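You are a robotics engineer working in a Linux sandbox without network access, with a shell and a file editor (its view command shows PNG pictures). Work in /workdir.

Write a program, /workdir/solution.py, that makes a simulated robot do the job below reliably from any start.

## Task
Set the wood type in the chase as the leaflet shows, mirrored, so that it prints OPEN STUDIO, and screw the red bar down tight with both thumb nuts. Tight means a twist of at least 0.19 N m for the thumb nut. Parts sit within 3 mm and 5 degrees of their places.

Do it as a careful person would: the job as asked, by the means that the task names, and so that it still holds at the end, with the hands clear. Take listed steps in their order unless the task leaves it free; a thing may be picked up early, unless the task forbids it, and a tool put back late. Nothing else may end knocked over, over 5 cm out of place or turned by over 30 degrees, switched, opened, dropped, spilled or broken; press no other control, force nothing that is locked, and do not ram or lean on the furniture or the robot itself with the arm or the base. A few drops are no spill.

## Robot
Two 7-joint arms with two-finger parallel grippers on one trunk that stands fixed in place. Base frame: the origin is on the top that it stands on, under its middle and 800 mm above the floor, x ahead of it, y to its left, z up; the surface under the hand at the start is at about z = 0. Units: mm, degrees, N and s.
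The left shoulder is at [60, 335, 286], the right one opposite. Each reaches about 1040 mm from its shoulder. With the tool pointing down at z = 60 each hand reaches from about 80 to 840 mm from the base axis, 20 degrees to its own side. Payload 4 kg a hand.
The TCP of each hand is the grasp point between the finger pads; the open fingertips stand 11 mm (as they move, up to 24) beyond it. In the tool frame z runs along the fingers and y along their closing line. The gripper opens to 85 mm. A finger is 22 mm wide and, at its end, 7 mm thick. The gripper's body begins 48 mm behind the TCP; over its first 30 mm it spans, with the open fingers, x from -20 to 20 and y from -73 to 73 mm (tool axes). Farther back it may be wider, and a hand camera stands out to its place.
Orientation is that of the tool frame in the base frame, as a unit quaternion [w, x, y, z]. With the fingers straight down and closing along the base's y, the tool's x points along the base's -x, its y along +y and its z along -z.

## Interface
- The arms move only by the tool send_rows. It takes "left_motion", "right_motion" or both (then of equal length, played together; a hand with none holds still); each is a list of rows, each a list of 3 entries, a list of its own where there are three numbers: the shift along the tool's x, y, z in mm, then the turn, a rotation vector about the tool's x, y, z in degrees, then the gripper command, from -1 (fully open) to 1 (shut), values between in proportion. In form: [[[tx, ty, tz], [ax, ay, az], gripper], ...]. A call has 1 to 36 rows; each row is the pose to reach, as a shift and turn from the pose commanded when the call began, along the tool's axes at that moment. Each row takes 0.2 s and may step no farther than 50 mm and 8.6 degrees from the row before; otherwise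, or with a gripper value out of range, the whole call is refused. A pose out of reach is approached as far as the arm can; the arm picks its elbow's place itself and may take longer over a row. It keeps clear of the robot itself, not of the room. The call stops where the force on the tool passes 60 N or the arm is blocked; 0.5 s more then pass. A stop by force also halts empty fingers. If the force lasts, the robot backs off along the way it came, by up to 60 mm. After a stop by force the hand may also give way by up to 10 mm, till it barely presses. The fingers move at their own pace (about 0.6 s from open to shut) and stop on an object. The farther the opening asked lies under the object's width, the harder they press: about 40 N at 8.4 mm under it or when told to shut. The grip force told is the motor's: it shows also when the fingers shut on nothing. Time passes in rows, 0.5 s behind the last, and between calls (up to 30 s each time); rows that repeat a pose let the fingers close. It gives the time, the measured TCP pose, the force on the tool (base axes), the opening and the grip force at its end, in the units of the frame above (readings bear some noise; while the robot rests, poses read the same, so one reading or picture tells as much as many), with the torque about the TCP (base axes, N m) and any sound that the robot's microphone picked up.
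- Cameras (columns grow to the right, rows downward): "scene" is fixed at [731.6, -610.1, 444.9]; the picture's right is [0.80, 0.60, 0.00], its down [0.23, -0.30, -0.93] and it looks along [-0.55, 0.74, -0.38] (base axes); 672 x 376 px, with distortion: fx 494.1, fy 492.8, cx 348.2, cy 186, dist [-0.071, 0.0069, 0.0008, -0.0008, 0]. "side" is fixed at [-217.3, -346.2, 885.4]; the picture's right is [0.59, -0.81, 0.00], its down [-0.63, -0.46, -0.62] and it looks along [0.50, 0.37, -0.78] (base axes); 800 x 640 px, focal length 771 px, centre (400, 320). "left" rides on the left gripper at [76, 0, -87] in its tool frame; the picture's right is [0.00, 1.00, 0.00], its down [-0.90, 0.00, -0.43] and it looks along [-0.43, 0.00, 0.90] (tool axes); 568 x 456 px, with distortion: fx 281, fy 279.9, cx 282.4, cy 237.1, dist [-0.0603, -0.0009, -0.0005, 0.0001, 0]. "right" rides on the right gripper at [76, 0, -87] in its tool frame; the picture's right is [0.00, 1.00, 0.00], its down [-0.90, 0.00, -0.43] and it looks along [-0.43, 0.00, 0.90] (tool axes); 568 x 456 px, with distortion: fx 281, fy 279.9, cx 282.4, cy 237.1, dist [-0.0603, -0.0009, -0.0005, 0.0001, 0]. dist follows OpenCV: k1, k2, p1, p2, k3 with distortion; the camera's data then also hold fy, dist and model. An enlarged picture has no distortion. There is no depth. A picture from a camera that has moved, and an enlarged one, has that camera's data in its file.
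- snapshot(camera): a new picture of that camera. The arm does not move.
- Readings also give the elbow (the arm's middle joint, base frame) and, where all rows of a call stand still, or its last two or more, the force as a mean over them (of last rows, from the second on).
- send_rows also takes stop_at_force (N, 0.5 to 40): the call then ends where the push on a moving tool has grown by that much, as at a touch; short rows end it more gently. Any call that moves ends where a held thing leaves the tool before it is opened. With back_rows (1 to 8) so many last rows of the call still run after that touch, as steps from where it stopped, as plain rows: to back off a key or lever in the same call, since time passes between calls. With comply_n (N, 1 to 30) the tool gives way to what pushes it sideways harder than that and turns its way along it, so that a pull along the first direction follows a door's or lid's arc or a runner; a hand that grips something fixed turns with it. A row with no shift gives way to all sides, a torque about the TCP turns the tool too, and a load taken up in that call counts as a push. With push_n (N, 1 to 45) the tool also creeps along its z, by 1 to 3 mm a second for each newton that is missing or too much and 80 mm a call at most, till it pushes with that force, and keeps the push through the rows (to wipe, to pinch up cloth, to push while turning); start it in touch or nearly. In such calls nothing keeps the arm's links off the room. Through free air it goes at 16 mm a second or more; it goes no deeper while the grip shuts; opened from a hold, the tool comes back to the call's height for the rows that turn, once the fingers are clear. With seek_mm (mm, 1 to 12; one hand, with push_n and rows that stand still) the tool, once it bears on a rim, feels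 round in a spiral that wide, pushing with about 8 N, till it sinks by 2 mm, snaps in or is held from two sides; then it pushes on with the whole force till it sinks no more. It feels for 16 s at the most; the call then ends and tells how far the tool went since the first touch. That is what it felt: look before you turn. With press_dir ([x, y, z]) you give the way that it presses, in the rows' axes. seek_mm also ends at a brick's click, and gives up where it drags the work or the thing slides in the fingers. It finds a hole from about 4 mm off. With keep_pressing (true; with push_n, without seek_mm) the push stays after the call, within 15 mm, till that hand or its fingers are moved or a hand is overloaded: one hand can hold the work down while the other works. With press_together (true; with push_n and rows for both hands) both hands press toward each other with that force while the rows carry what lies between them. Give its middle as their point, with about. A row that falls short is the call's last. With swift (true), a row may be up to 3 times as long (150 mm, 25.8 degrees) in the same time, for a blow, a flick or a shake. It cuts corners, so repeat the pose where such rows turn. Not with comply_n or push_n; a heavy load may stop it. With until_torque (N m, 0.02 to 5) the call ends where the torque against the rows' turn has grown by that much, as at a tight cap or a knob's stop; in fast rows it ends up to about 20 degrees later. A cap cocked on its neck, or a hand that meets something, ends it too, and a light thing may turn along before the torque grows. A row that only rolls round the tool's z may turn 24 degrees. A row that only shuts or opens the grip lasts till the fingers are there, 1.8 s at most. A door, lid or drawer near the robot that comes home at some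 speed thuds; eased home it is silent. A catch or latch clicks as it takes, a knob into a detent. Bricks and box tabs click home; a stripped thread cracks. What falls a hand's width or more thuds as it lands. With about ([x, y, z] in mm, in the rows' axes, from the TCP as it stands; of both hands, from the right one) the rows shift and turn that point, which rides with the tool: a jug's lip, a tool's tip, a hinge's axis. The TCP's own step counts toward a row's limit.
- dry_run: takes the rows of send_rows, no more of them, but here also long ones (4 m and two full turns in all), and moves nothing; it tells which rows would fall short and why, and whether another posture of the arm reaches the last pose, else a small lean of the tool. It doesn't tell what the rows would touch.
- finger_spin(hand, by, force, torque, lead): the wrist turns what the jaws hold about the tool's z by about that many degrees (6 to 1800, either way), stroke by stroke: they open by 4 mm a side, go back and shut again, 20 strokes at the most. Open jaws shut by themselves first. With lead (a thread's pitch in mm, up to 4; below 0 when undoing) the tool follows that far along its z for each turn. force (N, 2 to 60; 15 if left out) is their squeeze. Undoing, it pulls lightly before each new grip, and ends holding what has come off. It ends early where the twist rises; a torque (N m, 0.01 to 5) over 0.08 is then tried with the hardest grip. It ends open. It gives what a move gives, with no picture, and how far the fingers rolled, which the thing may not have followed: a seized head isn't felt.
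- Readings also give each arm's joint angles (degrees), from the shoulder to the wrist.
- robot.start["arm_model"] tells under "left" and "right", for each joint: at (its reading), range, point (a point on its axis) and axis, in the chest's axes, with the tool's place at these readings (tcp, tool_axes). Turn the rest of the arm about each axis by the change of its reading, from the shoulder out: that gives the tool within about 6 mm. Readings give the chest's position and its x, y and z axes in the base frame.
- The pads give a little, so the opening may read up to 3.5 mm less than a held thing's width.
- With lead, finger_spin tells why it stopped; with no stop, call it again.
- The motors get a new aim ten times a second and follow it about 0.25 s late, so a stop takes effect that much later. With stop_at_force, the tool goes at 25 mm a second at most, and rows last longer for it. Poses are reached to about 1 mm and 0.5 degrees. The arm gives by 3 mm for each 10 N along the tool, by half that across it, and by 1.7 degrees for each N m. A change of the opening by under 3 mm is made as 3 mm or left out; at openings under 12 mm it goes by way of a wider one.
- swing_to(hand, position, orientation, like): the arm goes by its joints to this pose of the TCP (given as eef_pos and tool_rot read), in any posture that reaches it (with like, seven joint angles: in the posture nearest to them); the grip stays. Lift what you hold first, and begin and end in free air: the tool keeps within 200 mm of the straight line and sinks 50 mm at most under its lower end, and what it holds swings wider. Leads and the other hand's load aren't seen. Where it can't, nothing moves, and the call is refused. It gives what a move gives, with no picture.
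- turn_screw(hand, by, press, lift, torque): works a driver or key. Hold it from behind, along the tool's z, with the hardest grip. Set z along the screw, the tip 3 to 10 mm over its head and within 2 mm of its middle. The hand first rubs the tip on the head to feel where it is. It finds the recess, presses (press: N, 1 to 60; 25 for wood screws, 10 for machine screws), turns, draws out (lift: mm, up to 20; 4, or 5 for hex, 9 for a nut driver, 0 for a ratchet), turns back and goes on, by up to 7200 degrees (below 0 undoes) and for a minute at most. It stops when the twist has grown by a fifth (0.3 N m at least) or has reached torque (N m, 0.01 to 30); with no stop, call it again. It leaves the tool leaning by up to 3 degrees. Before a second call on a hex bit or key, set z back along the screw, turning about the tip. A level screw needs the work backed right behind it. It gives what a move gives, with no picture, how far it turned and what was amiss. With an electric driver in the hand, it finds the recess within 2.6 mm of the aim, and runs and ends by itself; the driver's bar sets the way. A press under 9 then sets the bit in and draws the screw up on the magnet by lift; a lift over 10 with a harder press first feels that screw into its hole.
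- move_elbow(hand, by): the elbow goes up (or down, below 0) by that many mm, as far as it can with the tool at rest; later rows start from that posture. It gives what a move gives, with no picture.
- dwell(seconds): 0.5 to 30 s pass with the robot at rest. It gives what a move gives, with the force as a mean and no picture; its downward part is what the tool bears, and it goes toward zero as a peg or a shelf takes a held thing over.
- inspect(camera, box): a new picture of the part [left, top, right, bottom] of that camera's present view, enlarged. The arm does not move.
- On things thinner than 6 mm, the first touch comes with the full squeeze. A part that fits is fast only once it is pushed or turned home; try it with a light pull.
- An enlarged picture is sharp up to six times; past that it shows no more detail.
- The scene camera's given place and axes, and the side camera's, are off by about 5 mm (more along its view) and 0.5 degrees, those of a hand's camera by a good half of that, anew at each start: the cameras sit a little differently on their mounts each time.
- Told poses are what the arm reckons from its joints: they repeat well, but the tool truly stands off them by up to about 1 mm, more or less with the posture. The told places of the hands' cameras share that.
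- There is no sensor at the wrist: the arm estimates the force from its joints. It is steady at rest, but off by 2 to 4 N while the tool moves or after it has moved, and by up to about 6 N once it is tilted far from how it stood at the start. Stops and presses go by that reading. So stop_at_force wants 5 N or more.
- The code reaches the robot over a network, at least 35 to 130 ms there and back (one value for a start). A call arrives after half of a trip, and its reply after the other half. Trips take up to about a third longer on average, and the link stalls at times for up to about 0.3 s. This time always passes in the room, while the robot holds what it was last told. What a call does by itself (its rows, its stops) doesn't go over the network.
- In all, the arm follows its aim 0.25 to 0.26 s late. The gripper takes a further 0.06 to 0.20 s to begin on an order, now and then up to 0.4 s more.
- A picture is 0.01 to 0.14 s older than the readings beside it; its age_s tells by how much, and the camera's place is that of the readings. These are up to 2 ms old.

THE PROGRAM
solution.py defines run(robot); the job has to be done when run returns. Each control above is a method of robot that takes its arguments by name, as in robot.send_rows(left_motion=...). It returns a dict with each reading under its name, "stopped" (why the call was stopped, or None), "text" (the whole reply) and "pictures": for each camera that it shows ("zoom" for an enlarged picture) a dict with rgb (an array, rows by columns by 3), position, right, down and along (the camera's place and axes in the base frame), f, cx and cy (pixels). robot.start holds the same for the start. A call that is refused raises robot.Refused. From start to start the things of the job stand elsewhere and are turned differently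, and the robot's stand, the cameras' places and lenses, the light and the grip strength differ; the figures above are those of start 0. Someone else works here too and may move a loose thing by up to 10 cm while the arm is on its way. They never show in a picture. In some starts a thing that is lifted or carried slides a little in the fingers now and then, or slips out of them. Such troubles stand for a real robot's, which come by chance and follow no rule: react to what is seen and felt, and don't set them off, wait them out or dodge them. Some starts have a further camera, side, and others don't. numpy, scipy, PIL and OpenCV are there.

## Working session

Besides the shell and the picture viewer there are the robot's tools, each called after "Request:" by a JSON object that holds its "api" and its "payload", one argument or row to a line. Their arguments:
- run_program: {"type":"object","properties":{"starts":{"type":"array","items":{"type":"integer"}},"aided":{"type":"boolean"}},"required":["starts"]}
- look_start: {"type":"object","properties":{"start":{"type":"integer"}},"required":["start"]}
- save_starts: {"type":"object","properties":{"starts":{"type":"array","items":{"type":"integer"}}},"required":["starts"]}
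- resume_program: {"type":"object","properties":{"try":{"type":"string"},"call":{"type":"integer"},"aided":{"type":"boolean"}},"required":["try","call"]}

Start 0 reads:
time: 0.0
left_eef_pos: [429.6, 162.6, 293.0]
left_tool_rot: [0.0, -0.001, 1.0, 0.0]
left_force: [0.0, 0.0, 0.0]
left_moment: [0.0, 0.0, 0.0]
left_finger_gap: 85.2
left_grip_force: 0.0
left_joint angles: [-2.3, 18.0, -35.7, 91.3, 10.8, 74.2, 144.9]
left_elbow: [186.0, 342.0, 687.1]
right_eef_pos: [414.4, -199.9, 329.7]
right_tool_rot: [0.001, 0.0, 1.0, 0.001]
right_force: [0.0, 0.0, 0.0]
right_moment: [0.0, 0.0, 0.0]
right_finger_gap: 85.2
right_grip_force: 0.1
right_joint angles: [-30.3, 22.3, -71.3, 90.5, 21.3, 82.5, 137.4]
right_elbow: [188.0, -415.9, 677.0]
chest position: [-0.1, -0.0, 285.8]
chest axes: [[1.0, 0.0004, 0.0], [-0.0004, 1.0, 0.0], [0.0, 0.0, 1.0]]
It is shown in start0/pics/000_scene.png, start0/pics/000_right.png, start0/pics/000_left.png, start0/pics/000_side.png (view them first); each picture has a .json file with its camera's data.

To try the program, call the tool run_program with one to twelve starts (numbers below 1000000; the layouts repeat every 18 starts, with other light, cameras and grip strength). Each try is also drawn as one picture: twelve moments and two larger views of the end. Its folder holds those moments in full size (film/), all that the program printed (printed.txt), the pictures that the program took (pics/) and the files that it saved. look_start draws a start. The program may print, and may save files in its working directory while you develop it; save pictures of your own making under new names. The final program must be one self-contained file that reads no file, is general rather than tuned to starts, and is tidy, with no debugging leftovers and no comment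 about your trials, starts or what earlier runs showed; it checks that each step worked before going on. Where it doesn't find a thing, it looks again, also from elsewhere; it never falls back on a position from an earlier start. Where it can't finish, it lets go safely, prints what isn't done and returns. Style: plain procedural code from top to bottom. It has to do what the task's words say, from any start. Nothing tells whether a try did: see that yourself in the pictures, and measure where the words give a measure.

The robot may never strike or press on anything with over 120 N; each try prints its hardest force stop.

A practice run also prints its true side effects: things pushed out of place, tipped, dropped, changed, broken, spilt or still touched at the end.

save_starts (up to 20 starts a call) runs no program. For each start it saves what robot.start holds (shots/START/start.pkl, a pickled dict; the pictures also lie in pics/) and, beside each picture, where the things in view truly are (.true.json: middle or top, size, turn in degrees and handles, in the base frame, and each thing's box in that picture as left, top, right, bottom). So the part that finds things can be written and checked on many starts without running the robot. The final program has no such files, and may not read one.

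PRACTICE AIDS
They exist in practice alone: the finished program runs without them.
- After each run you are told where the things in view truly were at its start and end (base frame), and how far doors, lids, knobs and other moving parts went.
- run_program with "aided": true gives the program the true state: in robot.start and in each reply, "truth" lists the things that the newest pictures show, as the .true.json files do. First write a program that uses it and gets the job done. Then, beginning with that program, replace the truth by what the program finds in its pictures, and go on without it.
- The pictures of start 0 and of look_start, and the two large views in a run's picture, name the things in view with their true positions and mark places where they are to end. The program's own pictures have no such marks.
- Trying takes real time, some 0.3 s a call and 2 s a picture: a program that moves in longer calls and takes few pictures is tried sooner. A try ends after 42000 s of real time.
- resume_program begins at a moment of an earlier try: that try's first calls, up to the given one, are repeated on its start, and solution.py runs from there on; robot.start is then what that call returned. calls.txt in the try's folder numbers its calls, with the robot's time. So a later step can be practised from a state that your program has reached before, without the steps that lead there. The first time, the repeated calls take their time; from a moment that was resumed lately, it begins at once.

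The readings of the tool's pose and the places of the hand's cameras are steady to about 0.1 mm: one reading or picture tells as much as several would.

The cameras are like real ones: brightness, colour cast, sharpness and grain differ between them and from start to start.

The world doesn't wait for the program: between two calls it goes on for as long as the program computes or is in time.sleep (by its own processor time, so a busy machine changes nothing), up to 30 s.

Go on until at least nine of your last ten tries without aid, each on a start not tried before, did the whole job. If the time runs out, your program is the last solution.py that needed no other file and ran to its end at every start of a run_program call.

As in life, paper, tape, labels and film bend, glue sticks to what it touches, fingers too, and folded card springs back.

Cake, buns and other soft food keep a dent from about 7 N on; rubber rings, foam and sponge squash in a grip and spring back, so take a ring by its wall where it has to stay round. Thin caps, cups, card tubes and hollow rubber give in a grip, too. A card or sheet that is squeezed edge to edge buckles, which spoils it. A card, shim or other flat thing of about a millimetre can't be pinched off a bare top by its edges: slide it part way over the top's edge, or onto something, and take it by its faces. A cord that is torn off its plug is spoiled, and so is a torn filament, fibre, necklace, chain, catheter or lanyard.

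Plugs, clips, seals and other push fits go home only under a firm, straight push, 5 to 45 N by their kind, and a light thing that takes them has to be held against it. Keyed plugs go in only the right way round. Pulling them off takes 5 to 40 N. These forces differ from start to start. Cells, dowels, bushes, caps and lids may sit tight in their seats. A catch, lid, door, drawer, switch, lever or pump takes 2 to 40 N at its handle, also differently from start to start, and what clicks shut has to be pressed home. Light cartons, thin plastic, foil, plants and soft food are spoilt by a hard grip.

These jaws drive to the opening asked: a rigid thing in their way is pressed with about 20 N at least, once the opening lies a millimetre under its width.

```bash
cd /workdir; ls -laR . | head -60; cat start0/pics/*.json | head -200; nproc; free -g; python3 -c "import cv2, numpy, scipy; print(cv2.__version__, numpy.__version__, scipy.__version__)"
```

```text
.:
total 16
drwxr-xr-x  4 agent agent 4096 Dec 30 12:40 .
drwxr-xr-x 22 root  root  4096 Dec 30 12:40 ..
drwxr-xr-x  2 agent agent 4096 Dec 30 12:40 pics
drwxr-xr-x  3 agent agent 4096 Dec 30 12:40 start0

./pics:
total 8
drwxr-xr-x 2 agent agent 4096 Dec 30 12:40 .
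drwxr-xr-x 4 agent agent 4096 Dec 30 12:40 ..

./start0:
total 12
drwxr-xr-x 3 agent agent 4096 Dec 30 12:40 .
drwxr-xr-x 4 agent agent 4096 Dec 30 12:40 ..
drwxr-xr-x 2 agent agent 4096 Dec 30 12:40 pics

./start0/pics:
total 2020
drwxr-xr-x 2 agent agent   4096 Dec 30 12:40 .
drwxr-xr-x 3 agent agent   4096 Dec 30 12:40 ..
-rw-r--r-- 1 agent agent    270 Jan  1  1970 000_left.json
-rw-r--r-- 1 agent agent 421921 Jan  1  1970 000_left.png
-rw-r--r-- 1 agent agent    273 Jan  1  1970 000_right.json
-rw-r--r-- 1 agent agent 342716 Jan  1  1970 000_right.png
-rw-r--r-- 1 agent agent    273 Jan  1  1970 000_scene.json
-rw-r--r-- 1 agent agent 383001 Jan  1  1970 000_scene.png
-rw-r--r-- 1 agent agent    197 Jan  1  1970 000_side.json
-rw-r--r-- 1 agent agent 885626 Jan  1  1970 000_side.png
{"position": [353.4, 162.0, 379.5], "right": [-0.0011, 1.0, 0.0008], "down": [0.903, 0.0006, 0.4296], "along": [0.4296, 0.0012, -0.903], "f": 281.0, "cx": 282.4, "cy": 237.1, "fy": 279.9, "dist": [-0.0603, -0.0009, -0.0005, 0.0001, 0], "model": "radial", "age_s": 0.097}{"position": [338.5, -199.5, 416.2], "right": [-0.0003, 1.0, 0.002], "down": [0.9021, -0.0007, 0.4317], "along": [0.4317, 0.0019, -0.9021], "f": 281.0, "cx": 282.4, "cy": 237.1, "fy": 279.9, "dist": [-0.0603, -0.0009, -0.0005, 0.0001, 0], "model": "radial", "age_s": 0.102}{"position": [731.6, -610.1, 444.9], "right": [0.8008, 0.5989, 0.0], "down": [0.2263, -0.3025, -0.9259], "along": [-0.5545, 0.7415, -0.3778], "f": 494.1, "cx": 348.2, "cy": 186.0, "fy": 492.8, "dist": [-0.071, 0.0069, 0.0008, -0.0008, 0], "model": "radial", "age_s": 0.078}{"position": [-217.3, -346.2, 885.4], "right": [0.5927, -0.8054, 0.0], "down": [-0.6297, -0.4633, -0.6236], "along": [0.5022, 0.3696, -0.7818], "f": 771.1, "cx": 400.0, "cy": 320.0, "age_s":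 0.094}2
               total        used        free      shared  buff/cache   available
Mem:               3           0           3           0           0           3
Swap:              0           0           0
4.12.0 2.3.5 1.16.1
```

View /workdir/start0/pics/000_scene.png

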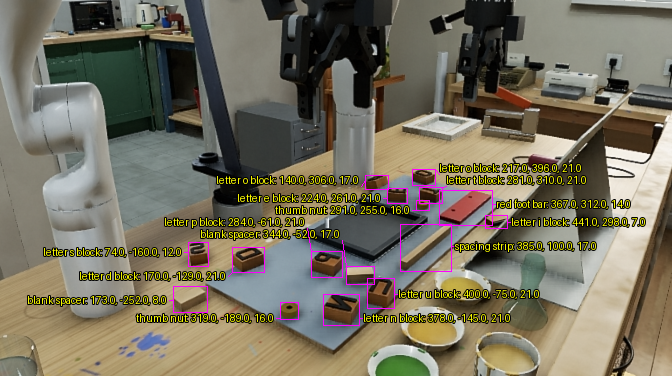

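View /workdir/start0/pics/000_right.png

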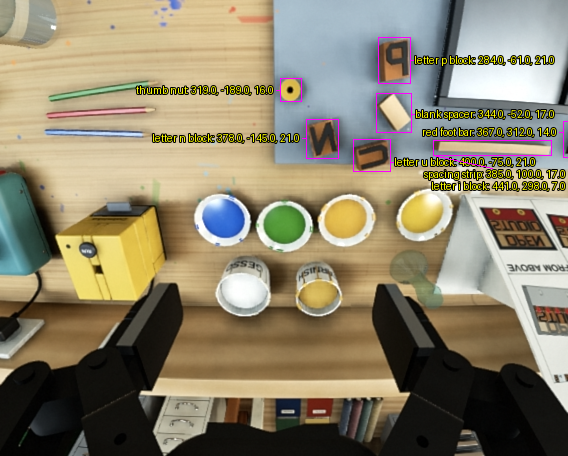

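View /workdir/start0/pics/000_left.png

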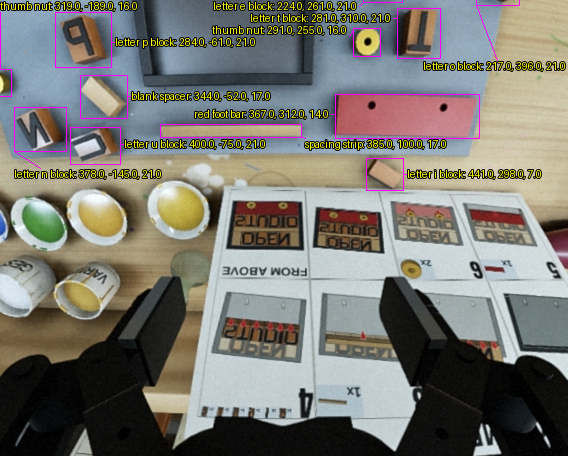

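View /workdir/start0/pics/000_side.png

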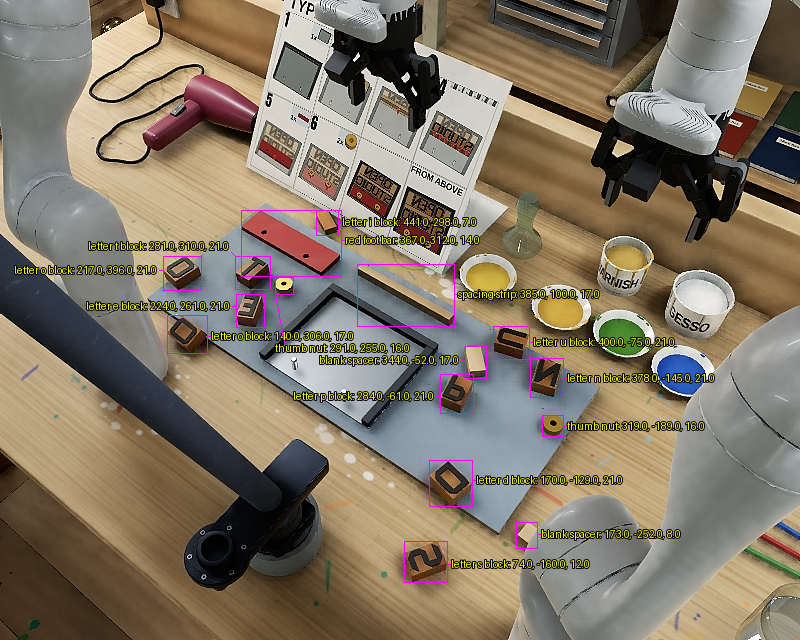

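Request:
{"api": "save_starts", "payload": {
  "starts": [0,1,2,3,4,5,6,7,8,9,10,11,12,13,14,15,16,17]
}}

```text
shots/0: start.pkl, pics/000_scene.true.json, pics/000_right.true.json, pics/000_left.true.json, pics/000_side.true.json
shots/1: start.pkl, pics/000_scene.true.json, pics/000_right.true.json, pics/000_left.true.json, pics/000_side.true.json
shots/2: start.pkl, pics/000_scene.true.json, pics/000_right.true.json, pics/000_left.true.json, pics/000_side.true.json
shots/3: start.pkl, pics/000_scene.true.json, pics/000_right.true.json, pics/000_left.true.json, pics/000_side.true.json
shots/4: start.pkl, pics/000_scene.true.json, pics/000_right.true.json, pics/000_left.true.json, pics/000_side.true.json
shots/5: start.pkl, pics/000_scene.true.json, pics/000_right.true.json, pics/000_left.true.json, pics/000_side.true.json
shots/6: start.pkl, pics/000_scene.true.json, pics/000_right.true.json, pics/000_left.true.json, pics/000_side.true.json
shots/7: start.pkl, pics/000_scene.true.json, pics/000_right.true.json, pics/000_left.true.json, pics/000_side.true.json
shots/8: start.pkl, pics/000_scene.true.json, pics/000_right.true.json, pics/000_left.true.json, pics/000_side.true.json
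shots/9: start.pkl, pics/000_scene.true.json, pics/000_right.true.json, pics/000_left.true.json, pics/000_side.true.json
shots/10: start.pkl, pics/000_scene.true.json, pics/000_right.true.json, pics/000_left.true.json, pics/000_side.true.json
shots/11: start.pkl, pics/000_scene.true.json, pics/000_right.true.json, pics/000_left.true.json, pics/000_side.true.json
shots/12: start.pkl, pics/000_scene.true.json, pics/000_right.true.json, pics/000_left.true.json, pics/000_side.true.json
shots/13: start.pkl, pics/000_scene.true.json, pics/000_right.true.json, pics/000_left.true.json, pics/000_side.true.json
shots/14: start.pkl, pics/000_scene.true.json, pics/000_right.true.json, pics/000_left.true.json, pics/000_side.true.json
shots/15: start.pkl, pics/000_scene.true.json, pics/000_right.true.json, pics/000_left.true.json, pics/000_side.true.json
shots/16: start.pkl, pics/000_scene.true.json, pics/000_right.true.json, pics/000_left.true.json, pics/000_side.true.json
shots/17: start.pkl, pics/000_scene.true.json, pics/000_right.true.json, pics/000_left.true.json, pics/000_side.true.json
```

```bash
cd /workdir; ls shots/0 shots/0/pics; cat shots/0/pics/000_side.true.json; echo; python3 -c "
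import pickle
s=pickle.load(open('shots/0/start.pkl','rb'))
for k,v in s.items():
    if k=='pictures':
        for c,p in v.items(): print(c,{a:(b if a!='rgb' else b.shape) for a,b in p.items()})
    else: print(k, repr(v)[:2500])
"
```

```text
shots/0:
pics
start.pkl

shots/0/pics:
000_left.json
000_left.png
000_left.true.json
000_right.json
000_right.png
000_right.true.json
000_scene.json
000_scene.png
000_scene.true.json
000_side.json
000_side.png
000_side.true.json
{"time_s": 0.0, "things": [{"name": "blank spacer", "centre": [344.0, -52.0, 17.0], "size": [22.0, 42.0, 16.0], "yaw": 133.0, "tilt": 0, "foot_top_z": [9.0, 25.0], "box": [465, 346, 486, 378]}, {"name": "letter o block", "centre": [140.0, 306.0, 17.0], "size": [34.0, 42.0, 23.0], "yaw": -4.0, "tilt": 20, "foot_top_z": [0.0, 33.0], "box": [167, 315, 207, 353]}, {"name": "letter p block", "centre": [284.0, -61.0, 21.0], "size": [30.0, 42.0, 23.0], "yaw": 101.0, "tilt": 0, "foot_top_z": [9.0, 32.0], "box": [440, 374, 473, 413]}, {"name": "letter e block", "centre": [224.0, 261.0, 21.0], "size": [26.0, 42.0, 23.0], "yaw": -63.0, "tilt": 0, "foot_top_z": [9.0, 32.0], "box": [236, 294, 264, 327]}, {"name": "letter n block", "centre": [378.0, -145.0, 21.0], "size": [33.0, 42.0, 23.0], "yaw": -74.0, "tilt": 0, "foot_top_z": [9.0, 32.0], "box": [530, 358, 563, 397]}, {"name": "blank spacer", "centre": [173.0, -252.0, 8.0], "size": [22.0, 42.0, 16.0], "yaw": 175.0, "tilt": 0, "foot_top_z": [0.0, 16.0], "box": [516, 522, 537, 548]}, {"name": "letter s block", "centre": [74.0, -160.0, 12.0], "size": [29.0, 42.0, 23.0], "yaw": 57.0, "tilt": 0, "foot_top_z": [0.0, 23.0], "box": [404, 541, 447, 582]}, {"name": "letter t block", "centre": [281.0, 310.0, 21.0], "size": [28.0, 42.0, 23.0], "yaw": -90.0, "tilt": 0, "foot_top_z":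 [9.0, 32.0], "box": [235, 256, 270, 289]}, {"name": "letter u block", "centre": [400.0, -75.0, 21.0], "size": [31.0, 42.0, 23.0], "yaw": -164.0, "tilt": 0, "foot_top_z": [9.0, 32.0], "box": [493, 326, 529, 359]}, {"name": "letter d block", "centre": [170.0, -129.0, 21.0], "size": [32.0, 42.0, 23.0], "yaw": -12.0, "tilt": 0, "foot_top_z": [9.0, 32.0], "box": [429, 460, 472, 506]}, {"name": "letter i block", "centre": [441.0, 298.0, 7.0], "size": [13.0, 42.0, 23.0], "yaw": -142.0, "tilt": 90, "foot_top_z": [0.0, 13.0], "box": [316, 210, 338, 235]}, {"name": "letter o block", "centre": [217.0, 396.0, 21.0], "size": [34.0, 42.0, 23.0], "yaw": -99.0, "tilt": 0, "foot_top_z": [9.0, 32.0], "box": [163, 256, 201, 290]}, {"name": "spacing strip", "centre": [385.0, 100.0, 17.0], "size": [169.0, 13.0, 16.0], "yaw": -90.0, "tilt": 0, "foot_top_z": [9.0, 25.0], "box": [357, 264, 454, 326]}, {"name": "red foot bar", "centre": [367.0, 312.0, 14.0], "size": [169.0, 46.0, 9.0], "yaw": -90.0, "tilt": 0, "foot_top_z": [9.0, 18.0], "box": [241, 210, 341, 276]}, {"name": "thumb nut", "centre": [291.0, 255.0, 16.0], "size": [26.0, 26.0, 13.0], "yaw": -103.0, "tilt": 0, "foot_top_z": [9.0, 22.0], "box": [275, 277, 293, 294]}, {"name": "thumb nut", "centre": [319.0, -189.0, 16.0], "size": [26.0, 26.0, 13.0], "yaw": -69.0, "tilt": 0, "foot_top_z": [9.0, 22.0], "box": [542, 415, 563, 436]}]}
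stopped None
text 'time: 0.0\nleft_eef_pos: [429.6, 162.6, 293.0]\nleft_tool_rot: [0.0, -0.001, 1.0, 0.0]\nleft_force: [0.0, 0.0, 0.0]\nleft_moment: [0.0, 0.0, 0.0]\nleft_finger_gap: 85.2\nleft_grip_force: 0.0\nleft_joint angles: [-2.3, 18.0, -35.7, 91.3, 10.8, 74.2, 144.9]\nleft_elbow: [186.0, 342.0, 687.1]\nright_eef_pos: [414.4, -199.9, 329.7]\nright_tool_rot: [0.001, 0.0, 1.0, 0.001]\nright_force: [0.0, 0.0, 0.0]\nright_moment: [0.0, 0.0, 0.0]\nright_finger_gap: 85.2\nright_grip_force: 0.1\nright_joint angles: [-30.3, 22.3, -71.3, 90.5, 21.3, 82.5, 137.4]\nright_elbow: [188.0, -415.9, 677.0]\nchest position: [-0.1, -0.0, 285.8]\nchest axes: [[1.0, 0.0004, 0.0], [-0.0004, 1.0, 0.0], [0.0, 0.0, 1.0]]'
time 0.0
left_eef_pos [429.6, 162.6, 293.0]
left_tool_rot [0.0, -0.001, 1.0, 0.0]
left_force [0.0, 0.0, 0.0]
left_moment [0.0, 0.0, 0.0]
left_finger_gap 85.2
left_grip_force 0.0
left_joint angles [-2.3, 18.0, -35.7, 91.3, 10.8, 74.2, 144.9]
left_elbow [186.0, 342.0, 687.1]
right_eef_pos [414.4, -199.9, 329.7]
right_tool_rot [0.001, 0.0, 1.0, 0.001]
right_force [0.0, 0.0, 0.0]
right_moment [0.0, 0.0, 0.0]
right_finger_gap 85.2
right_grip_force 0.1
right_joint angles [-30.3, 22.3, -71.3, 90.5, 21.3, 82.5, 137.4]
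right_elbow [188.0, -415.9, 677.0]
chest position [-0.1, -0.0, 285.8]
chest axes [[1.0, 0.0004, 0.0], [-0.0004, 1.0, 0.0], [0.0, 0.0, 1.0]]
scene {'position': array([ 731.6, -610.1,  444.9]), 'right': array([0.8008, 0.5989, 0.    ]), 'down': array([ 0.2263, -0.3025, -0.9259]), 'along': array([-0.5545,  0.7415, -0.3778]), 'f': 494.1, 'cx': 348.2, 'cy': 186.0, 'fy': 492.8, 'dist': array([-0.071 ,  0.0069,  0.0008, -0.0008,  0.    ]), 'model': 'radial', 'age_s': 0.078, 'rgb': (376, 672, 3)}
right {'position': array([ 338.5, -199.5,  416.2]), 'right': array([-3.e-04,  1.e+00,  2.e-03]), 'down': array([ 9.021e-01, -7.000e-04,  4.317e-01]), 'along': array([ 0.4317,  0.0019, -0.9021]), 'f': 281.0, 'cx': 282.4, 'cy': 237.1, 'fy': 279.9, 'dist': array([-0.0603, -0.0009, -0.0005,  0.0001,  0.    ]), 'model': 'radial', 'age_s': 0.102, 'rgb': (456, 568, 3)}
left {'position': array([353.4, 162. , 379.5]), 'right': array([-1.1e-03,  1.0e+00,  8.0e-04]), 'down': array([9.030e-01, 6.000e-04, 4.296e-01]), 'along': array([ 0.4296,  0.0012, -0.903 ]), 'f': 281.0, 'cx': 282.4, 'cy': 237.1, 'fy': 279.9, 'dist': array([-0.0603, -0.0009, -0.0005,  0.0001,  0.    ]), 'model': 'radial', 'age_s': 0.097, 'rgb': (456, 568, 3)}
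side {'position': array([-217.3, -346.2,  885.4]), 'right': array([ 0.5927, -0.8054,  0.    ]), 'down': array([-0.6297, -0.4633, -0.6236]), 'along': array([ 0.5022,  0.3696, -0.7818]), 'f': 771.1, 'cx': 400.0, 'cy': 320.0, 'age_s': 0.094, 'rgb': (640, 800, 3)}
arm_model {'left': {'at': [-2.27, 17.95, -35.66, 91.34, 10.76, 74.22, 144.94], 'range': [[-175.0, 175.0], [-126.0, 126.0], [-175.0, 175.0], [2.0, 145.0], [-175.0, 175.0], [-117.0, 117.0], [-175.0, 175.0]], 'point': [[60.0, 330.0, -128.3], [59.8, 335.4, 0.0], [124.3, 344.3, 200.2], [185.8, 341.6, 401.5], [346.7, 221.2, 345.8], [430.1, 162.6, 316.9], [429.9, 162.5, 149.5]], 'axis': [[0.0, 0.0, -1.0], [-0.0397, 0.9992, 0.0], [0.308, 0.0122, 0.9513], [0.522, 0.8338, -0.1797], [0.788, -0.552, -0.2726], [0.5737, 0.819, -0.0002], [-0.0006, 0.0002, -1.0]], 'slides': [False, False, False, False, False, False, False], 'tcp': [429.8, 162.5, 7.4], 'tool_axes': [[-1.0, -0.0009, 0.0006], [-0.0009, 1.0, 0.0002], [-0.0006, 0.0002, -1.0]]}, 'right': {'at': [-30.27, 22.31, -71.34, 90.45, 21.3, 82.48, 137.44], 'range': [[-175.0, 175.0], [-126.0, 126.0], [-175.0, 175.0], [2.0, 145.0], [-175.0, 175.0], [-117.0, 117.0], [-175.0, 175.0]], 'point': [[60.0, -330.0, -128.3], [57.3, -334.6, 0.0], [123.1, -380.4, 194.7], [188.2, -416.1, 391.6], [336.7, -271.7, 367.0], [414.0, -200.6, 353.4], [414.2, -200.3, 185.9]], 'axis': [[0.0, 0.0, 1.0], [0.504, 0.8637, 0.0], [-0.3279, 0.1913, -0.9251], [-0.5957, 0.7182, 0.3597], [-0.7306, -0.6705, 0.1288], [-0.6762, 0.7367, -0.0006], [-0.0019, -0.0009, 1.0]], 'slides': [False, False, False, False, False, False, False], 'tcp': [414.5, -200.2, 43.9], 'tool_axes': [[-1.0, 0.0001, -0.0019], [0.0001, 1.0, 0.0009], [0.0019, 0.0009, -1.0]]}}
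```

```bash
cd /workdir; cat > summ.py <<'E'
import json,glob,pickle,sys
for s in map(int,sys.argv[1:]):
    th={}
    for f in glob.glob(f'shots/{s}/pics/*.true.json'):
        for t in json.load(open(f))['things']:
            th[(t['name'],tuple(t.get('centre',[])))]=t
    st=pickle.load(open(f'shots/{s}/start.pkl','rb'))
    print('==',s,list(st['pictures']),st['left_eef_pos'],st['right_eef_pos'],st['chest position'],len(th))
    print('; '.join(f"{t['name'].replace('letter ','').replace(' block','').replace('blank ','').replace('spacing ','').replace('red foot ','').replace('thumb ','')} {int(t['centre'][0])},{int(t['centre'][1])},{int(t['centre'][2])} y{int(t['yaw'])}"+(f" T{t['tilt']}" if t['tilt'] else '') for k,t in sorted(th.items())))
E
python3 summ.py $(seq 0 17)
```

```text
== 0 ['scene', 'right', 'left', 'side'] [429.6, 162.6, 293.0] [414.4, -199.9, 329.7] [-0.1, -0.0, 285.8] 16
spacer 173,-252,8 y175; spacer 344,-52,17 y133; d 170,-129,21 y-12; e 224,261,21 y-63; i 441,298,7 y-142 T90; n 378,-145,21 y-74; o 140,306,17 y-4 T20; o 217,396,21 y-99; p 284,-61,21 y101; s 74,-160,12 y57; t 281,310,21 y-90; u 400,-75,21 y-164; bar 367,312,14 y-90; strip 385,100,17 y-90; nut 291,255,16 y-103; nut 319,-189,16 y-69
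== 1 ['scene', 'right', 'left', 'side'] [494.2, 227.1, 255.4] [484.7, -246.5, 295.4] [-0.2, -0.0, 285.8] 16
spacer 189,-229,13 y160 T13; spacer 281,-110,17 y-90; d 77,-69,12 y-72; e 217,251,21 y124; i 281,246,21 y-90; n 391,-193,21 y89; o 197,310,21 y-90; o 221,404,21 y101; p 281,-46,21 y-90; s 246,-300,12 y5; t 384,463,12 y-7; u 367,-97,21 y-27; bar 367,312,14 y-90; strip 385,100,17 y-90; nut 274,455,7 y-176; nut 356,-28,16 y-176
== 2 ['scene', 'right', 'left', 'side'] [452.2, 86.1, 320.5] [464.9, -281.7, 345.8] [0.2, -0.0, 285.8] 16
spacer 147,-264,8 y-79; spacer 311,-178,17 y-2; d 88,-87,12 y69; e 283,196,21 y178; i 354,174,21 y89; n 430,-109,21 y64; o 211,226,21 y167; o 271,345,21 y-117; p 331,-96,21 y-90; s 243,-133,21 y141; t 484,304,12 y178; u 411,-246,21 y33; bar 417,262,14 y-90; strip 435,50,17 y-90; nut 315,-252,16 y79; nut 352,265,16 y-76
== 3 ['scene', 'right', 'left', 'side'] [498.9, 215.0, 244.6] [463.9, -284.2, 254.3] [-0.1, -0.0, 285.8] 16
spacer 26,-204,8 y-172; spacer 281,-110,17 y-90; d 241,-228,17 y-135 T13; e 150,253,20 y117 T22; i 276,323,21 y-150; n 308,-174,21 y-16; o 197,310,21 y-90; o 218,407,21 y109; p 281,-46,21 y-90; s 218,-117,21 y100; t 280,500,12 y-84; u 400,-66,21 y-87; bar 367,312,14 y-90; strip 385,100,17 y-90; nut 287,408,16 y-176; nut 364,-161,16 y46
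== 4 ['scene', 'right', 'left', 'side'] [540.4, -58.0, 289.9] [415.8, -527.5, 305.3] [0.1, -0.0, 285.9] 16
spacer 194,-344,14 y131 T17; spacer 350,-251,17 y-89; d 201,-210,20 y-69 T21; e 305,224,21 y-94; i 321,179,21 y89; n 475,-288,18 y4 T29; o 209,150,21 y44; o 215,239,21 y11; p 411,-212,21 y-153; s 298,-427,12 y-153; t 490,213,14 y-9 T90; u 407,-321,21 y-112; bar 417,162,14 y-90; strip 435,-50,17 y-90; nut 320,336,7 y-145; nut 333,-312,16 y138
== 5 ['scene', 'right', 'left', 'side'] [539.9, 60.8, 299.7] [475.1, -388.9, 328.6] [-0.0, 0.1, 285.8] 16
spacer 205,-314,16 y143 T23; spacer 422,-134,17 y31; d 136,-249,12 y-88; e 247,146,21 y-90; i 354,140,21 y-38; n 307,-206,21 y-84; o 226,242,21 y51; o 229,309,21 y-136; p 458,-207,21 y134; s 175,-172,12 y78; t 349,379,12 y-141; u 397,-289,21 y9; bar 417,212,14 y-90; strip 435,0,17 y-90; nut 323,249,16 y15; nut 397,-192,16 y-116
== 6 ['scene', 'right', 'left', 'side'] [444.0, 120.2, 271.2] [467.1, -276.5, 354.3] [-0.0, -0.1, 285.7] 16
spacer 250,-277,12 y-66 T32; spacer 475,-179,14 y-114 T17; d 262,-157,21 y19; e 283,184,21 y178; i 331,196,21 y-90; n 415,-160,21 y-90; o 247,324,21 y-90; o 265,262,21 y-69; p 348,-107,21 y-146; s 190,-167,17 y-64 T14; t 350,239,21 y-118; u 398,-222,21 y-60; bar 417,262,14 y-90; strip 435,50,17 y-90; nut 331,324,16 y-90; nut 399,-75,16 y83
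== 7 ['scene', 'right', 'left', 'side'] [433.1, 153.9, 330.7] [487.8, -239.1, 282.2] [-0.1, 0.0, 285.7] 16
spacer 140,-276,8 y-122; spacer 452,-149,17 y139; d 280,-190,21 y-104; e 247,196,21 y-90; i 331,196,21 y-90; n 432,-240,21 y-69; o 247,260,21 y-90; o 247,324,21 y-90; p 360,-250,21 y-170; s 187,-203,16 y-93 T14; t 331,260,21 y-90; u 387,-101,21 y172; bar 417,262,14 y-90; strip 435,50,17 y-90; nut 423,438,7 y-70; nut 473,-91,11 y-21 T43
== 8 ['scene', 'right', 'left', 'side'] [536.7, 86.4, 256.3] [482.4, -250.6, 273.2] [-0.1, 0.1, 285.8] 16
spacer 141,-221,8 y-77; spacer 463,-177,17 y7; d 297,-349,12 y-68; e 211,251,21 y-66; i 331,196,21 y-90; n 399,-230,21 y72; o 211,340,21 y176; o 286,268,21 y-153; p 318,-173,21 y-59; s 191,-154,16 y-177 T24; t 479,332,16 y-2 T24; u 477,-233,18 y80 T17; bar 417,262,14 y-90; strip 435,50,17 y-90; nut 374,425,7 y66; nut 474,-107,11 y-83 T42
== 9 ['scene', 'right', 'left', 'side'] [541.0, 59.7, 303.1] [405.0, -362.4, 317.4] [0.1, 0.2, 285.8] 16
spacer 149,-318,8 y-142; spacer 474,-287,14 y-100 T18; d 162,-196,12 y-79; e 215,152,21 y180; i 352,162,21 y-96; n 391,-225,21 y158; o 247,274,21 y-90; o 278,214,21 y-5; p 426,-132,21 y-108; s 258,-184,21 y-96; t 351,293,21 y70; u 391,-288,21 y-17; bar 417,212,14 y-90; strip 435,0,17 y-90; nut 331,-123,16 y-90; nut 476,286,9 y-105 T19
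== 10 ['scene', 'right', 'left', 'side'] [442.3, 124.7, 324.8] [419.1, -346.7, 282.3] [-0.1, -0.0, 285.8] 16
spacer 248,-264,16 y-21 T22; spacer 344,-257,17 y-49; d 107,-91,12 y-121; e 236,203,21 y-33; i 331,196,21 y-90; n 448,-259,21 y-170; o 247,260,21 y-90; o 250,313,21 y-176; p 320,-171,21 y10; s 147,-204,12 y90; t 331,260,21 y-90; u 415,-96,21 y-90; bar 417,262,14 y-90; strip 435,50,17 y-90; nut 345,445,7 y111; nut 472,-194,12 y-138 T52
== 11 ['scene', 'right', 'left', 'side'] [458.2, 45.8, 259.5] [464.4, -282.2, 261.2] [0.0, 0.1, 285.9] 16
spacer 222,-339,8 y110; spacer 402,-98,17 y24; d 51,-82,12 y-174; e 158,210,21 y86; i 292,199,21 y-15; n 302,-160,21 y137; o 195,351,21 y157; o 197,260,21 y-90; p 281,-96,21 y-90; s 243,-278,17 y51 T13; t 281,260,21 y-90; u 406,-235,21 y1; bar 381,342,14 y-69; strip 385,50,17 y-90; nut 281,324,16 y-90; nut 335,-254,16 y24
== 12 ['scene', 'right', 'left', 'side'] [415.5, 198.8, 298.5] [432.2, -156.8, 307.8] [-0.1, 0.0, 285.7] 16
spacer 276,-167,17 y109; spacer 418,-203,17 y-53; d 106,-31,12 y150; e 247,246,21 y-90; i 342,283,21 y142; n 448,-137,21 y-113; o 247,310,21 y-90; o 278,399,21 y1; p 331,-46,21 y-90; s 156,-126,12 y-36; t 409,451,12 y77; u 335,-112,21 y-65; bar 417,312,14 y-90; strip 435,100,17 y-90; nut 331,-174,16 y-90; nut 357,355,16 y-10
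== 13 ['scene', 'right', 'left', 'side'] [422.9, 181.5, 292.2] [401.4, -223.0, 284.7] [-0.1, 0.0, 285.7] 16
spacer 273,-272,8 y-99; spacer 395,-77,17 y-115; d 125,-130,12 y-123; e 227,241,21 y95; i 331,246,21 y-90; n 422,-168,21 y47; o 216,366,21 y156; o 247,310,21 y-90; p 474,-53,18 y-88 T21; s 282,-201,21 y34; t 331,310,21 y-90; u 317,-50,21 y58; bar 410,379,14 y98; strip 435,100,17 y-90; nut 331,-174,16 y-90; nut 346,461,7 y102
== 14 ['scene', 'right', 'left', 'side'] [444.3, 117.1, 288.4] [452.8, -300.4, 306.2] [-0.2, -0.1, 285.8] 16
spacer 252,-320,8 y75; spacer 431,-245,17 y-25; d 195,-98,18 y-146 T17; e 247,196,21 y-90; i 331,196,21 y-90; n 333,-154,21 y167; o 225,352,21 y76; o 247,260,21 y-90; p 331,-96,21 y-90; s 125,-151,12 y98; t 362,377,17 y179 T15; u 461,-86,21 y-61; bar 417,262,14 y-90; strip 435,50,17 y-90; nut 340,242,16 y-123; nut 429,-185,16 y-52
== 15 ['scene', 'right', 'left', 'side'] [436.8, 323.6, 318.5] [372.8, -47.8, 347.8] [-0.1, -0.0, 285.9] 16
spacer 141,-153,14 y115 T15; spacer 354,3,17 y145; d 219,-61,21 y-59; e 202,280,21 y108; i 421,496,12 y-142; n 413,-111,21 y-28; o 171,376,21 y20; o 228,443,21 y10; p 268,15,21 y138; s 125,15,12 y-121; t 299,363,21 y109; u 349,-119,21 y59; bar 367,362,14 y-90; strip 385,150,17 y-90; nut 304,514,7 y-16; nut 362,-56,16 y104
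== 16 ['scene', 'right', 'left', 'side'] [541.1, -44.8, 324.4] [446.4, -503.6, 271.3] [-0.1, -0.3, 285.9] 16
spacer 193,-317,15 y-8 T21; spacer 265,-284,17 y-60; d 46,-161,12 y49; e 165,156,21 y117; i 281,146,21 y-90; n 365,-210,21 y-90; o 197,210,21 y-90; o 247,286,21 y121; p 281,-146,21 y-90; s 239,-388,12 y-125; t 281,210,21 y-90; u 398,-148,21 y-114; bar 367,212,14 y-90; strip 385,0,17 y-90; nut 379,-305,16 y60; nut 408,367,7 y-175
== 17 ['scene', 'right', 'left', 'side'] [424.9, 175.7, 317.9] [436.6, -142.0, 286.0] [0.0, -0.1, 285.9] 16
spacer 225,-206,17 y-134; spacer 342,-192,17 y-119; d 53,-103,12 y7; e 197,246,21 y-90; i 290,306,21 y147; n 406,-198,21 y-153; o 157,383,21 y12; o 172,300,21 y27; p 305,-74,21 y-169; s 130,-83,12 y97; t 301,424,17 y180 T17; u 197,-30,21 y-101; bar 367,312,14 y-90; strip 385,100,17 y-90; nut 275,240,16 y66; nut 423,-43,11 y-94 T38
```

```bash
cd /workdir; cat > solution.py <<'E'
def run(robot):
    robot.inspect(camera="side", box=[240, 0, 520, 280])
    robot.inspect(camera="side", box=[240, 120, 380, 240])
    robot.inspect(camera="side", box=[340, 150, 480, 270])
    robot.inspect(camera="side", box=[250, 270, 450, 430])
    robot.inspect(camera="left", box=[210, 185, 400, 285])
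    robot.inspect(camera="left", box=[380, 185, 568, 285])
    r = robot.inspect(camera="left", box=[130, 0, 330, 150])
    print(r['text'])
    print({k: v for k, v in r['pictures']['zoom'].items() if k != 'rgb'}, r['pictures']['zoom']['rgb'].shape)
    print([m for m in dir(robot) if not m.startswith('_')])
E
```

```text
(no output)
```

Request:
{"api": "run_program", "payload": {
  "starts": [0]
}}

```text
start 0: the program ran to its end; ended at 0 s after 7 calls; force stops 0; side effects: none; picture: runs/002_start0/film.png
truly, at the start (base frame, mm): blank spacer middle [344.0, -52.0, 17.0], turned 133.0 degrees; letter o block middle [140.0, 306.0, 17.0], turned -4.0 degrees; letter p block middle [284.0, -61.0, 21.0], turned 101.0 degrees; letter e block middle [224.0, 261.0, 21.0], turned -63.0 degrees; letter n block middle [378.0, -145.0, 21.0], turned -74.0 degrees; blank spacer middle [173.0, -252.0, 8.0], turned 175.0 degrees; letter s block middle [74.0, -160.0, 12.0], turned 57.0 degrees; letter t block middle [281.0, 310.0, 21.0], turned -90.0 degrees; letter u block middle [400.0, -75.0, 21.0], turned -164.0 degrees; letter d block middle [170.0, -129.0, 21.0], turned -12.0 degrees; letter i block middle [441.0, 298.0, 7.0], turned -142.0 degrees; letter o block middle [217.0, 396.0, 21.0], turned -99.0 degrees; spacing strip middle [385.0, 100.0, 17.0], turned -90.0 degrees; red foot bar middle [367.0, 312.0, 14.0], turned -90.0 degrees; thumb nut middle [291.0, 255.0, 16.0], turned -103.0 degrees; thumb nut middle [319.0, -189.0, 16.0], turned -69.0 degrees
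truly, at the end (base frame, mm): blank spacer middle [344.0, -52.0, 17.0], turned 133.0 degrees; letter o block middle [140.0, 306.0, 17.0], turned -4.0 degrees; letter p block middle [284.0, -61.0, 21.0], turned 101.0 degrees; letter e block middle [224.0, 261.0, 21.0], turned -63.0 degrees; letter n block middle [378.0, -145.0, 21.0], turned -74.0 degrees; blank spacer middle [173.0, -252.0, 8.0], turned 175.0 degrees; letter s block middle [74.0, -160.0, 12.0], turned 57.0 degrees; letter t block middle [281.0, 310.0, 21.0], turned -90.0 degrees; letter u block middle [400.0, -75.0, 21.0], turned -164.0 degrees; letter d block middle [170.0, -129.0, 21.0], turned -12.0 degrees; letter i block middle [441.0, 298.0, 7.0], turned -142.0 degrees; letter o block middle [217.0, 396.0, 21.0], turned -99.0 degrees; spacing strip middle [385.0, 100.0, 17.0], turned -90.0 degrees; red foot bar middle [367.0, 312.0, 14.0], turned -90.0 degrees; thumb nut middle [291.0, 255.0, 16.0], turned -103.0 degrees; thumb nut middle [319.0, -189.0, 16.0], turned -69.0 degrees
2.65 times; it has an f, cx and cy of its own
{'position': array([353.4, 161.9, 379.5]), 'right': array([-8.e-04,  1.e+00,  8.e-04]), 'down': array([9.032e-01, 3.000e-04, 4.292e-01]), 'along': array([ 0.4292,  0.0011, -0.9032]), 'f': 745.2, 'cx': 435.2, 'cy': 682.9, 'age_s': 0.1} (453, 568, 3)
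['Refused', 'start']
```

```bash
cd /workdir; ls runs/002_start0 runs/002_start0/pics runs/002_start0/film; cat runs/002_start0/calls.txt; python3 -c "
import cv2,glob,numpy as np
fs=sorted(glob.glob('runs/002_start0/pics/*zoom*.png'))
print([(f,cv2.imread(f).shape) for f in fs])
"
```

```text
runs/002_start0:
calls.txt
film
film.png
pics
printed.txt
solution.py

runs/002_start0/film:
00_0s.png
01_0s.png
02_0s.png
03_0s.png
04_0s.png
05_0s.png
06_0s.png
07_0s.png
08_0s.png
09_0s.png
10_0s.png
11_0s.png

runs/002_start0/pics:
000_left.json
000_left.png
000_right.json
000_right.png
000_scene.json
000_scene.png
000_side.json
000_side.png
001_zoom.json
001_zoom.png
002_zoom.json
002_zoom.png
003_zoom.json
003_zoom.png
004_zoom.json
004_zoom.png
005_zoom.json
005_zoom.png
006_zoom.json
006_zoom.png
007_zoom.json
007_zoom.png
1 0.1 s inspect
2 0.1 s inspect
3 0.2 s inspect
4 0.2 s inspect
5 0.3 s inspect
6 0.3 s inspect
7 0.4 s inspect
[('runs/002_start0/pics/001_zoom.png', (640, 800, 3)), ('runs/002_start0/pics/002_zoom.png', (640, 800, 3)), ('runs/002_start0/pics/003_zoom.png', (640, 800, 3)), ('runs/002_start0/pics/004_zoom.png', (640, 800, 3)), ('runs/002_start0/pics/005_zoom.png', (453, 568, 3)), ('runs/002_start0/pics/006_zoom.png', (453, 568, 3)), ('runs/002_start0/pics/007_zoom.png', (453, 568, 3))]
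```

View /workdir/runs/002_start0/pics/001_zoom.png

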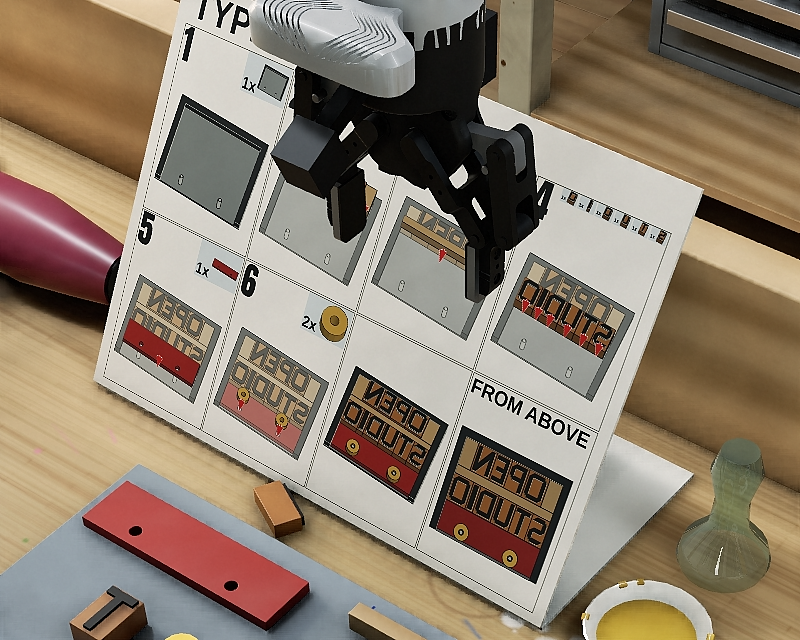

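View /workdir/runs/002_start0/pics/004_zoom.png

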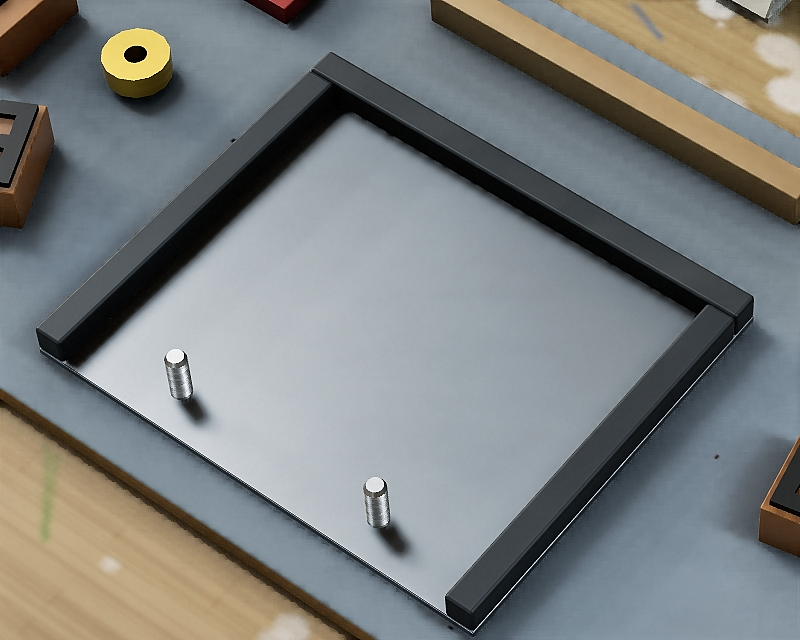

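View /workdir/runs/002_start0/pics/005_zoom.png

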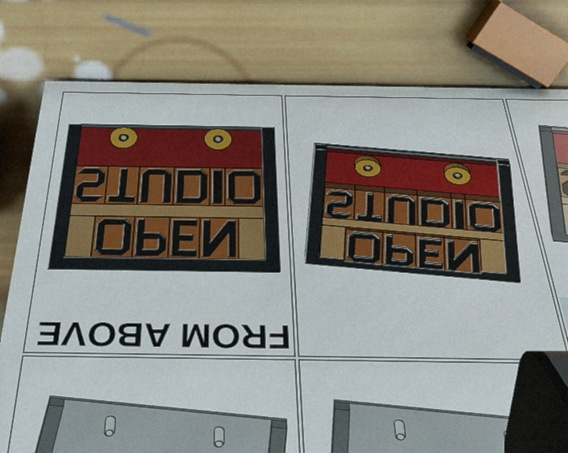

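```bash
cd /workdir; cat > solution.py <<'E'
import numpy as np
from scipy.spatial.transform import Rotation as Rot
def quat(R):
    q = Rot.from_matrix(R).as_quat(); return [q[3], q[0], q[1], q[2]]
def run(robot):
    D = np.diag([-1., 1, -1])
    R = Rot.from_euler('y', -35, degrees=True).as_matrix() @ D
    r = robot.swing_to(hand='left', position=[330, 230, 200], orientation=quat(R))
    print(r['text'])
    r = robot.snapshot(camera='left')
    robot.inspect(camera="left", box=[140, 60, 430, 290])
    for b in ([150,60,290,170],[280,60,420,170],[150,150,290,260],[280,150,420,260]):
        robot.inspect(camera="left", box=b)
    r = robot.swing_to(hand='left', position=[300, 450, 300], orientation=quat(D))
    robot.inspect(camera="side", box=[240, 0, 520, 280])
    robot.inspect(camera="side", box=[300, 20, 440, 140])
    robot.inspect(camera="side", box=[390, 60, 530, 180])
    robot.inspect(camera="side", box=[370, 160, 490, 270])
E
```

```text
(no output)
```

Request:
{"api": "run_program", "payload": {
  "starts": [0]
}}

```text
start 0: the program crashed; ended at 0 s after 1 calls; force stops 0; side effects: none; picture: runs/003_start0/film.png
truly, at the start (base frame, mm): blank spacer middle [344.0, -52.0, 17.0], turned 133.0 degrees; letter o block middle [140.0, 306.0, 17.0], turned -4.0 degrees; letter p block middle [284.0, -61.0, 21.0], turned 101.0 degrees; letter e block middle [224.0, 261.0, 21.0], turned -63.0 degrees; letter n block middle [378.0, -145.0, 21.0], turned -74.0 degrees; blank spacer middle [173.0, -252.0, 8.0], turned 175.0 degrees; letter s block middle [74.0, -160.0, 12.0], turned 57.0 degrees; letter t block middle [281.0, 310.0, 21.0], turned -90.0 degrees; letter u block middle [400.0, -75.0, 21.0], turned -164.0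 degrees; letter d block middle [170.0, -129.0, 21.0], turned -12.0 degrees; letter i block middle [441.0, 298.0, 7.0], turned -142.0 degrees; letter o block middle [217.0, 396.0, 21.0], turned -99.0 degrees; spacing strip middle [385.0, 100.0, 17.0], turned -90.0 degrees; red foot bar middle [367.0, 312.0, 14.0], turned -90.0 degrees; thumb nut middle [291.0, 255.0, 16.0], turned -103.0 degrees; thumb nut middle [319.0, -189.0, 16.0], turned -69.0 degrees
truly, at the end (base frame, mm): blank spacer middle [344.0, -52.0, 17.0], turned 133.0 degrees; letter o block middle [140.0, 306.0, 17.0], turned -4.0 degrees; letter p block middle [284.0, -61.0, 21.0], turned 101.0 degrees; letter e block middle [224.0, 261.0, 21.0], turned -63.0 degrees; letter n block middle [378.0, -145.0, 21.0], turned -74.0 degrees; blank spacer middle [173.0, -252.0, 8.0], turned 175.0 degrees; letter s block middle [74.0, -160.0, 12.0], turned 57.0 degrees; letter t block middle [281.0, 310.0, 21.0], turned -90.0 degrees; letter u block middle [400.0, -75.0, 21.0], turned -164.0 degrees; letter d block middle [170.0, -129.0, 21.0], turned -12.0 degrees; letter i block middle [441.0, 298.0, 7.0], turned -142.0 degrees; letter o block middle [217.0, 396.0, 21.0], turned -99.0 degrees; spacing strip middle [385.0, 100.0, 17.0], turned -90.0 degrees; red foot bar middle [367.0, 312.0, 14.0], turned -90.0 degrees; thumb nut middle [291.0, 255.0, 16.0], turned -103.0 degrees; thumb nut middle [319.0, -189.0, 16.0], turned -69.0 degrees
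Traceback (most recent call last):
  File "solution.py", line 8, in run
    r = robot.swing_to(hand='left', position=[330, 230, 200], orientation=quat(R))
Refused: it found no way there; nothing moved
```

```bash
cd /workdir; mkdir -p tmp; python3 -c "
import cv2,numpy as np
ims=[cv2.imread(f'shots/{s}/pics/000_side.png') for s in (1,2,4,6,8,11)]
m=np.vstack([np.hstack(ims[i*3:i*3+3]) for i in range(2)])
cv2.imwrite('tmp/m.png',cv2.resize(m,None,fx=0.8,fy=0.8,interpolation=cv2.INTER_AREA))
"
```

```text
(no output)
```

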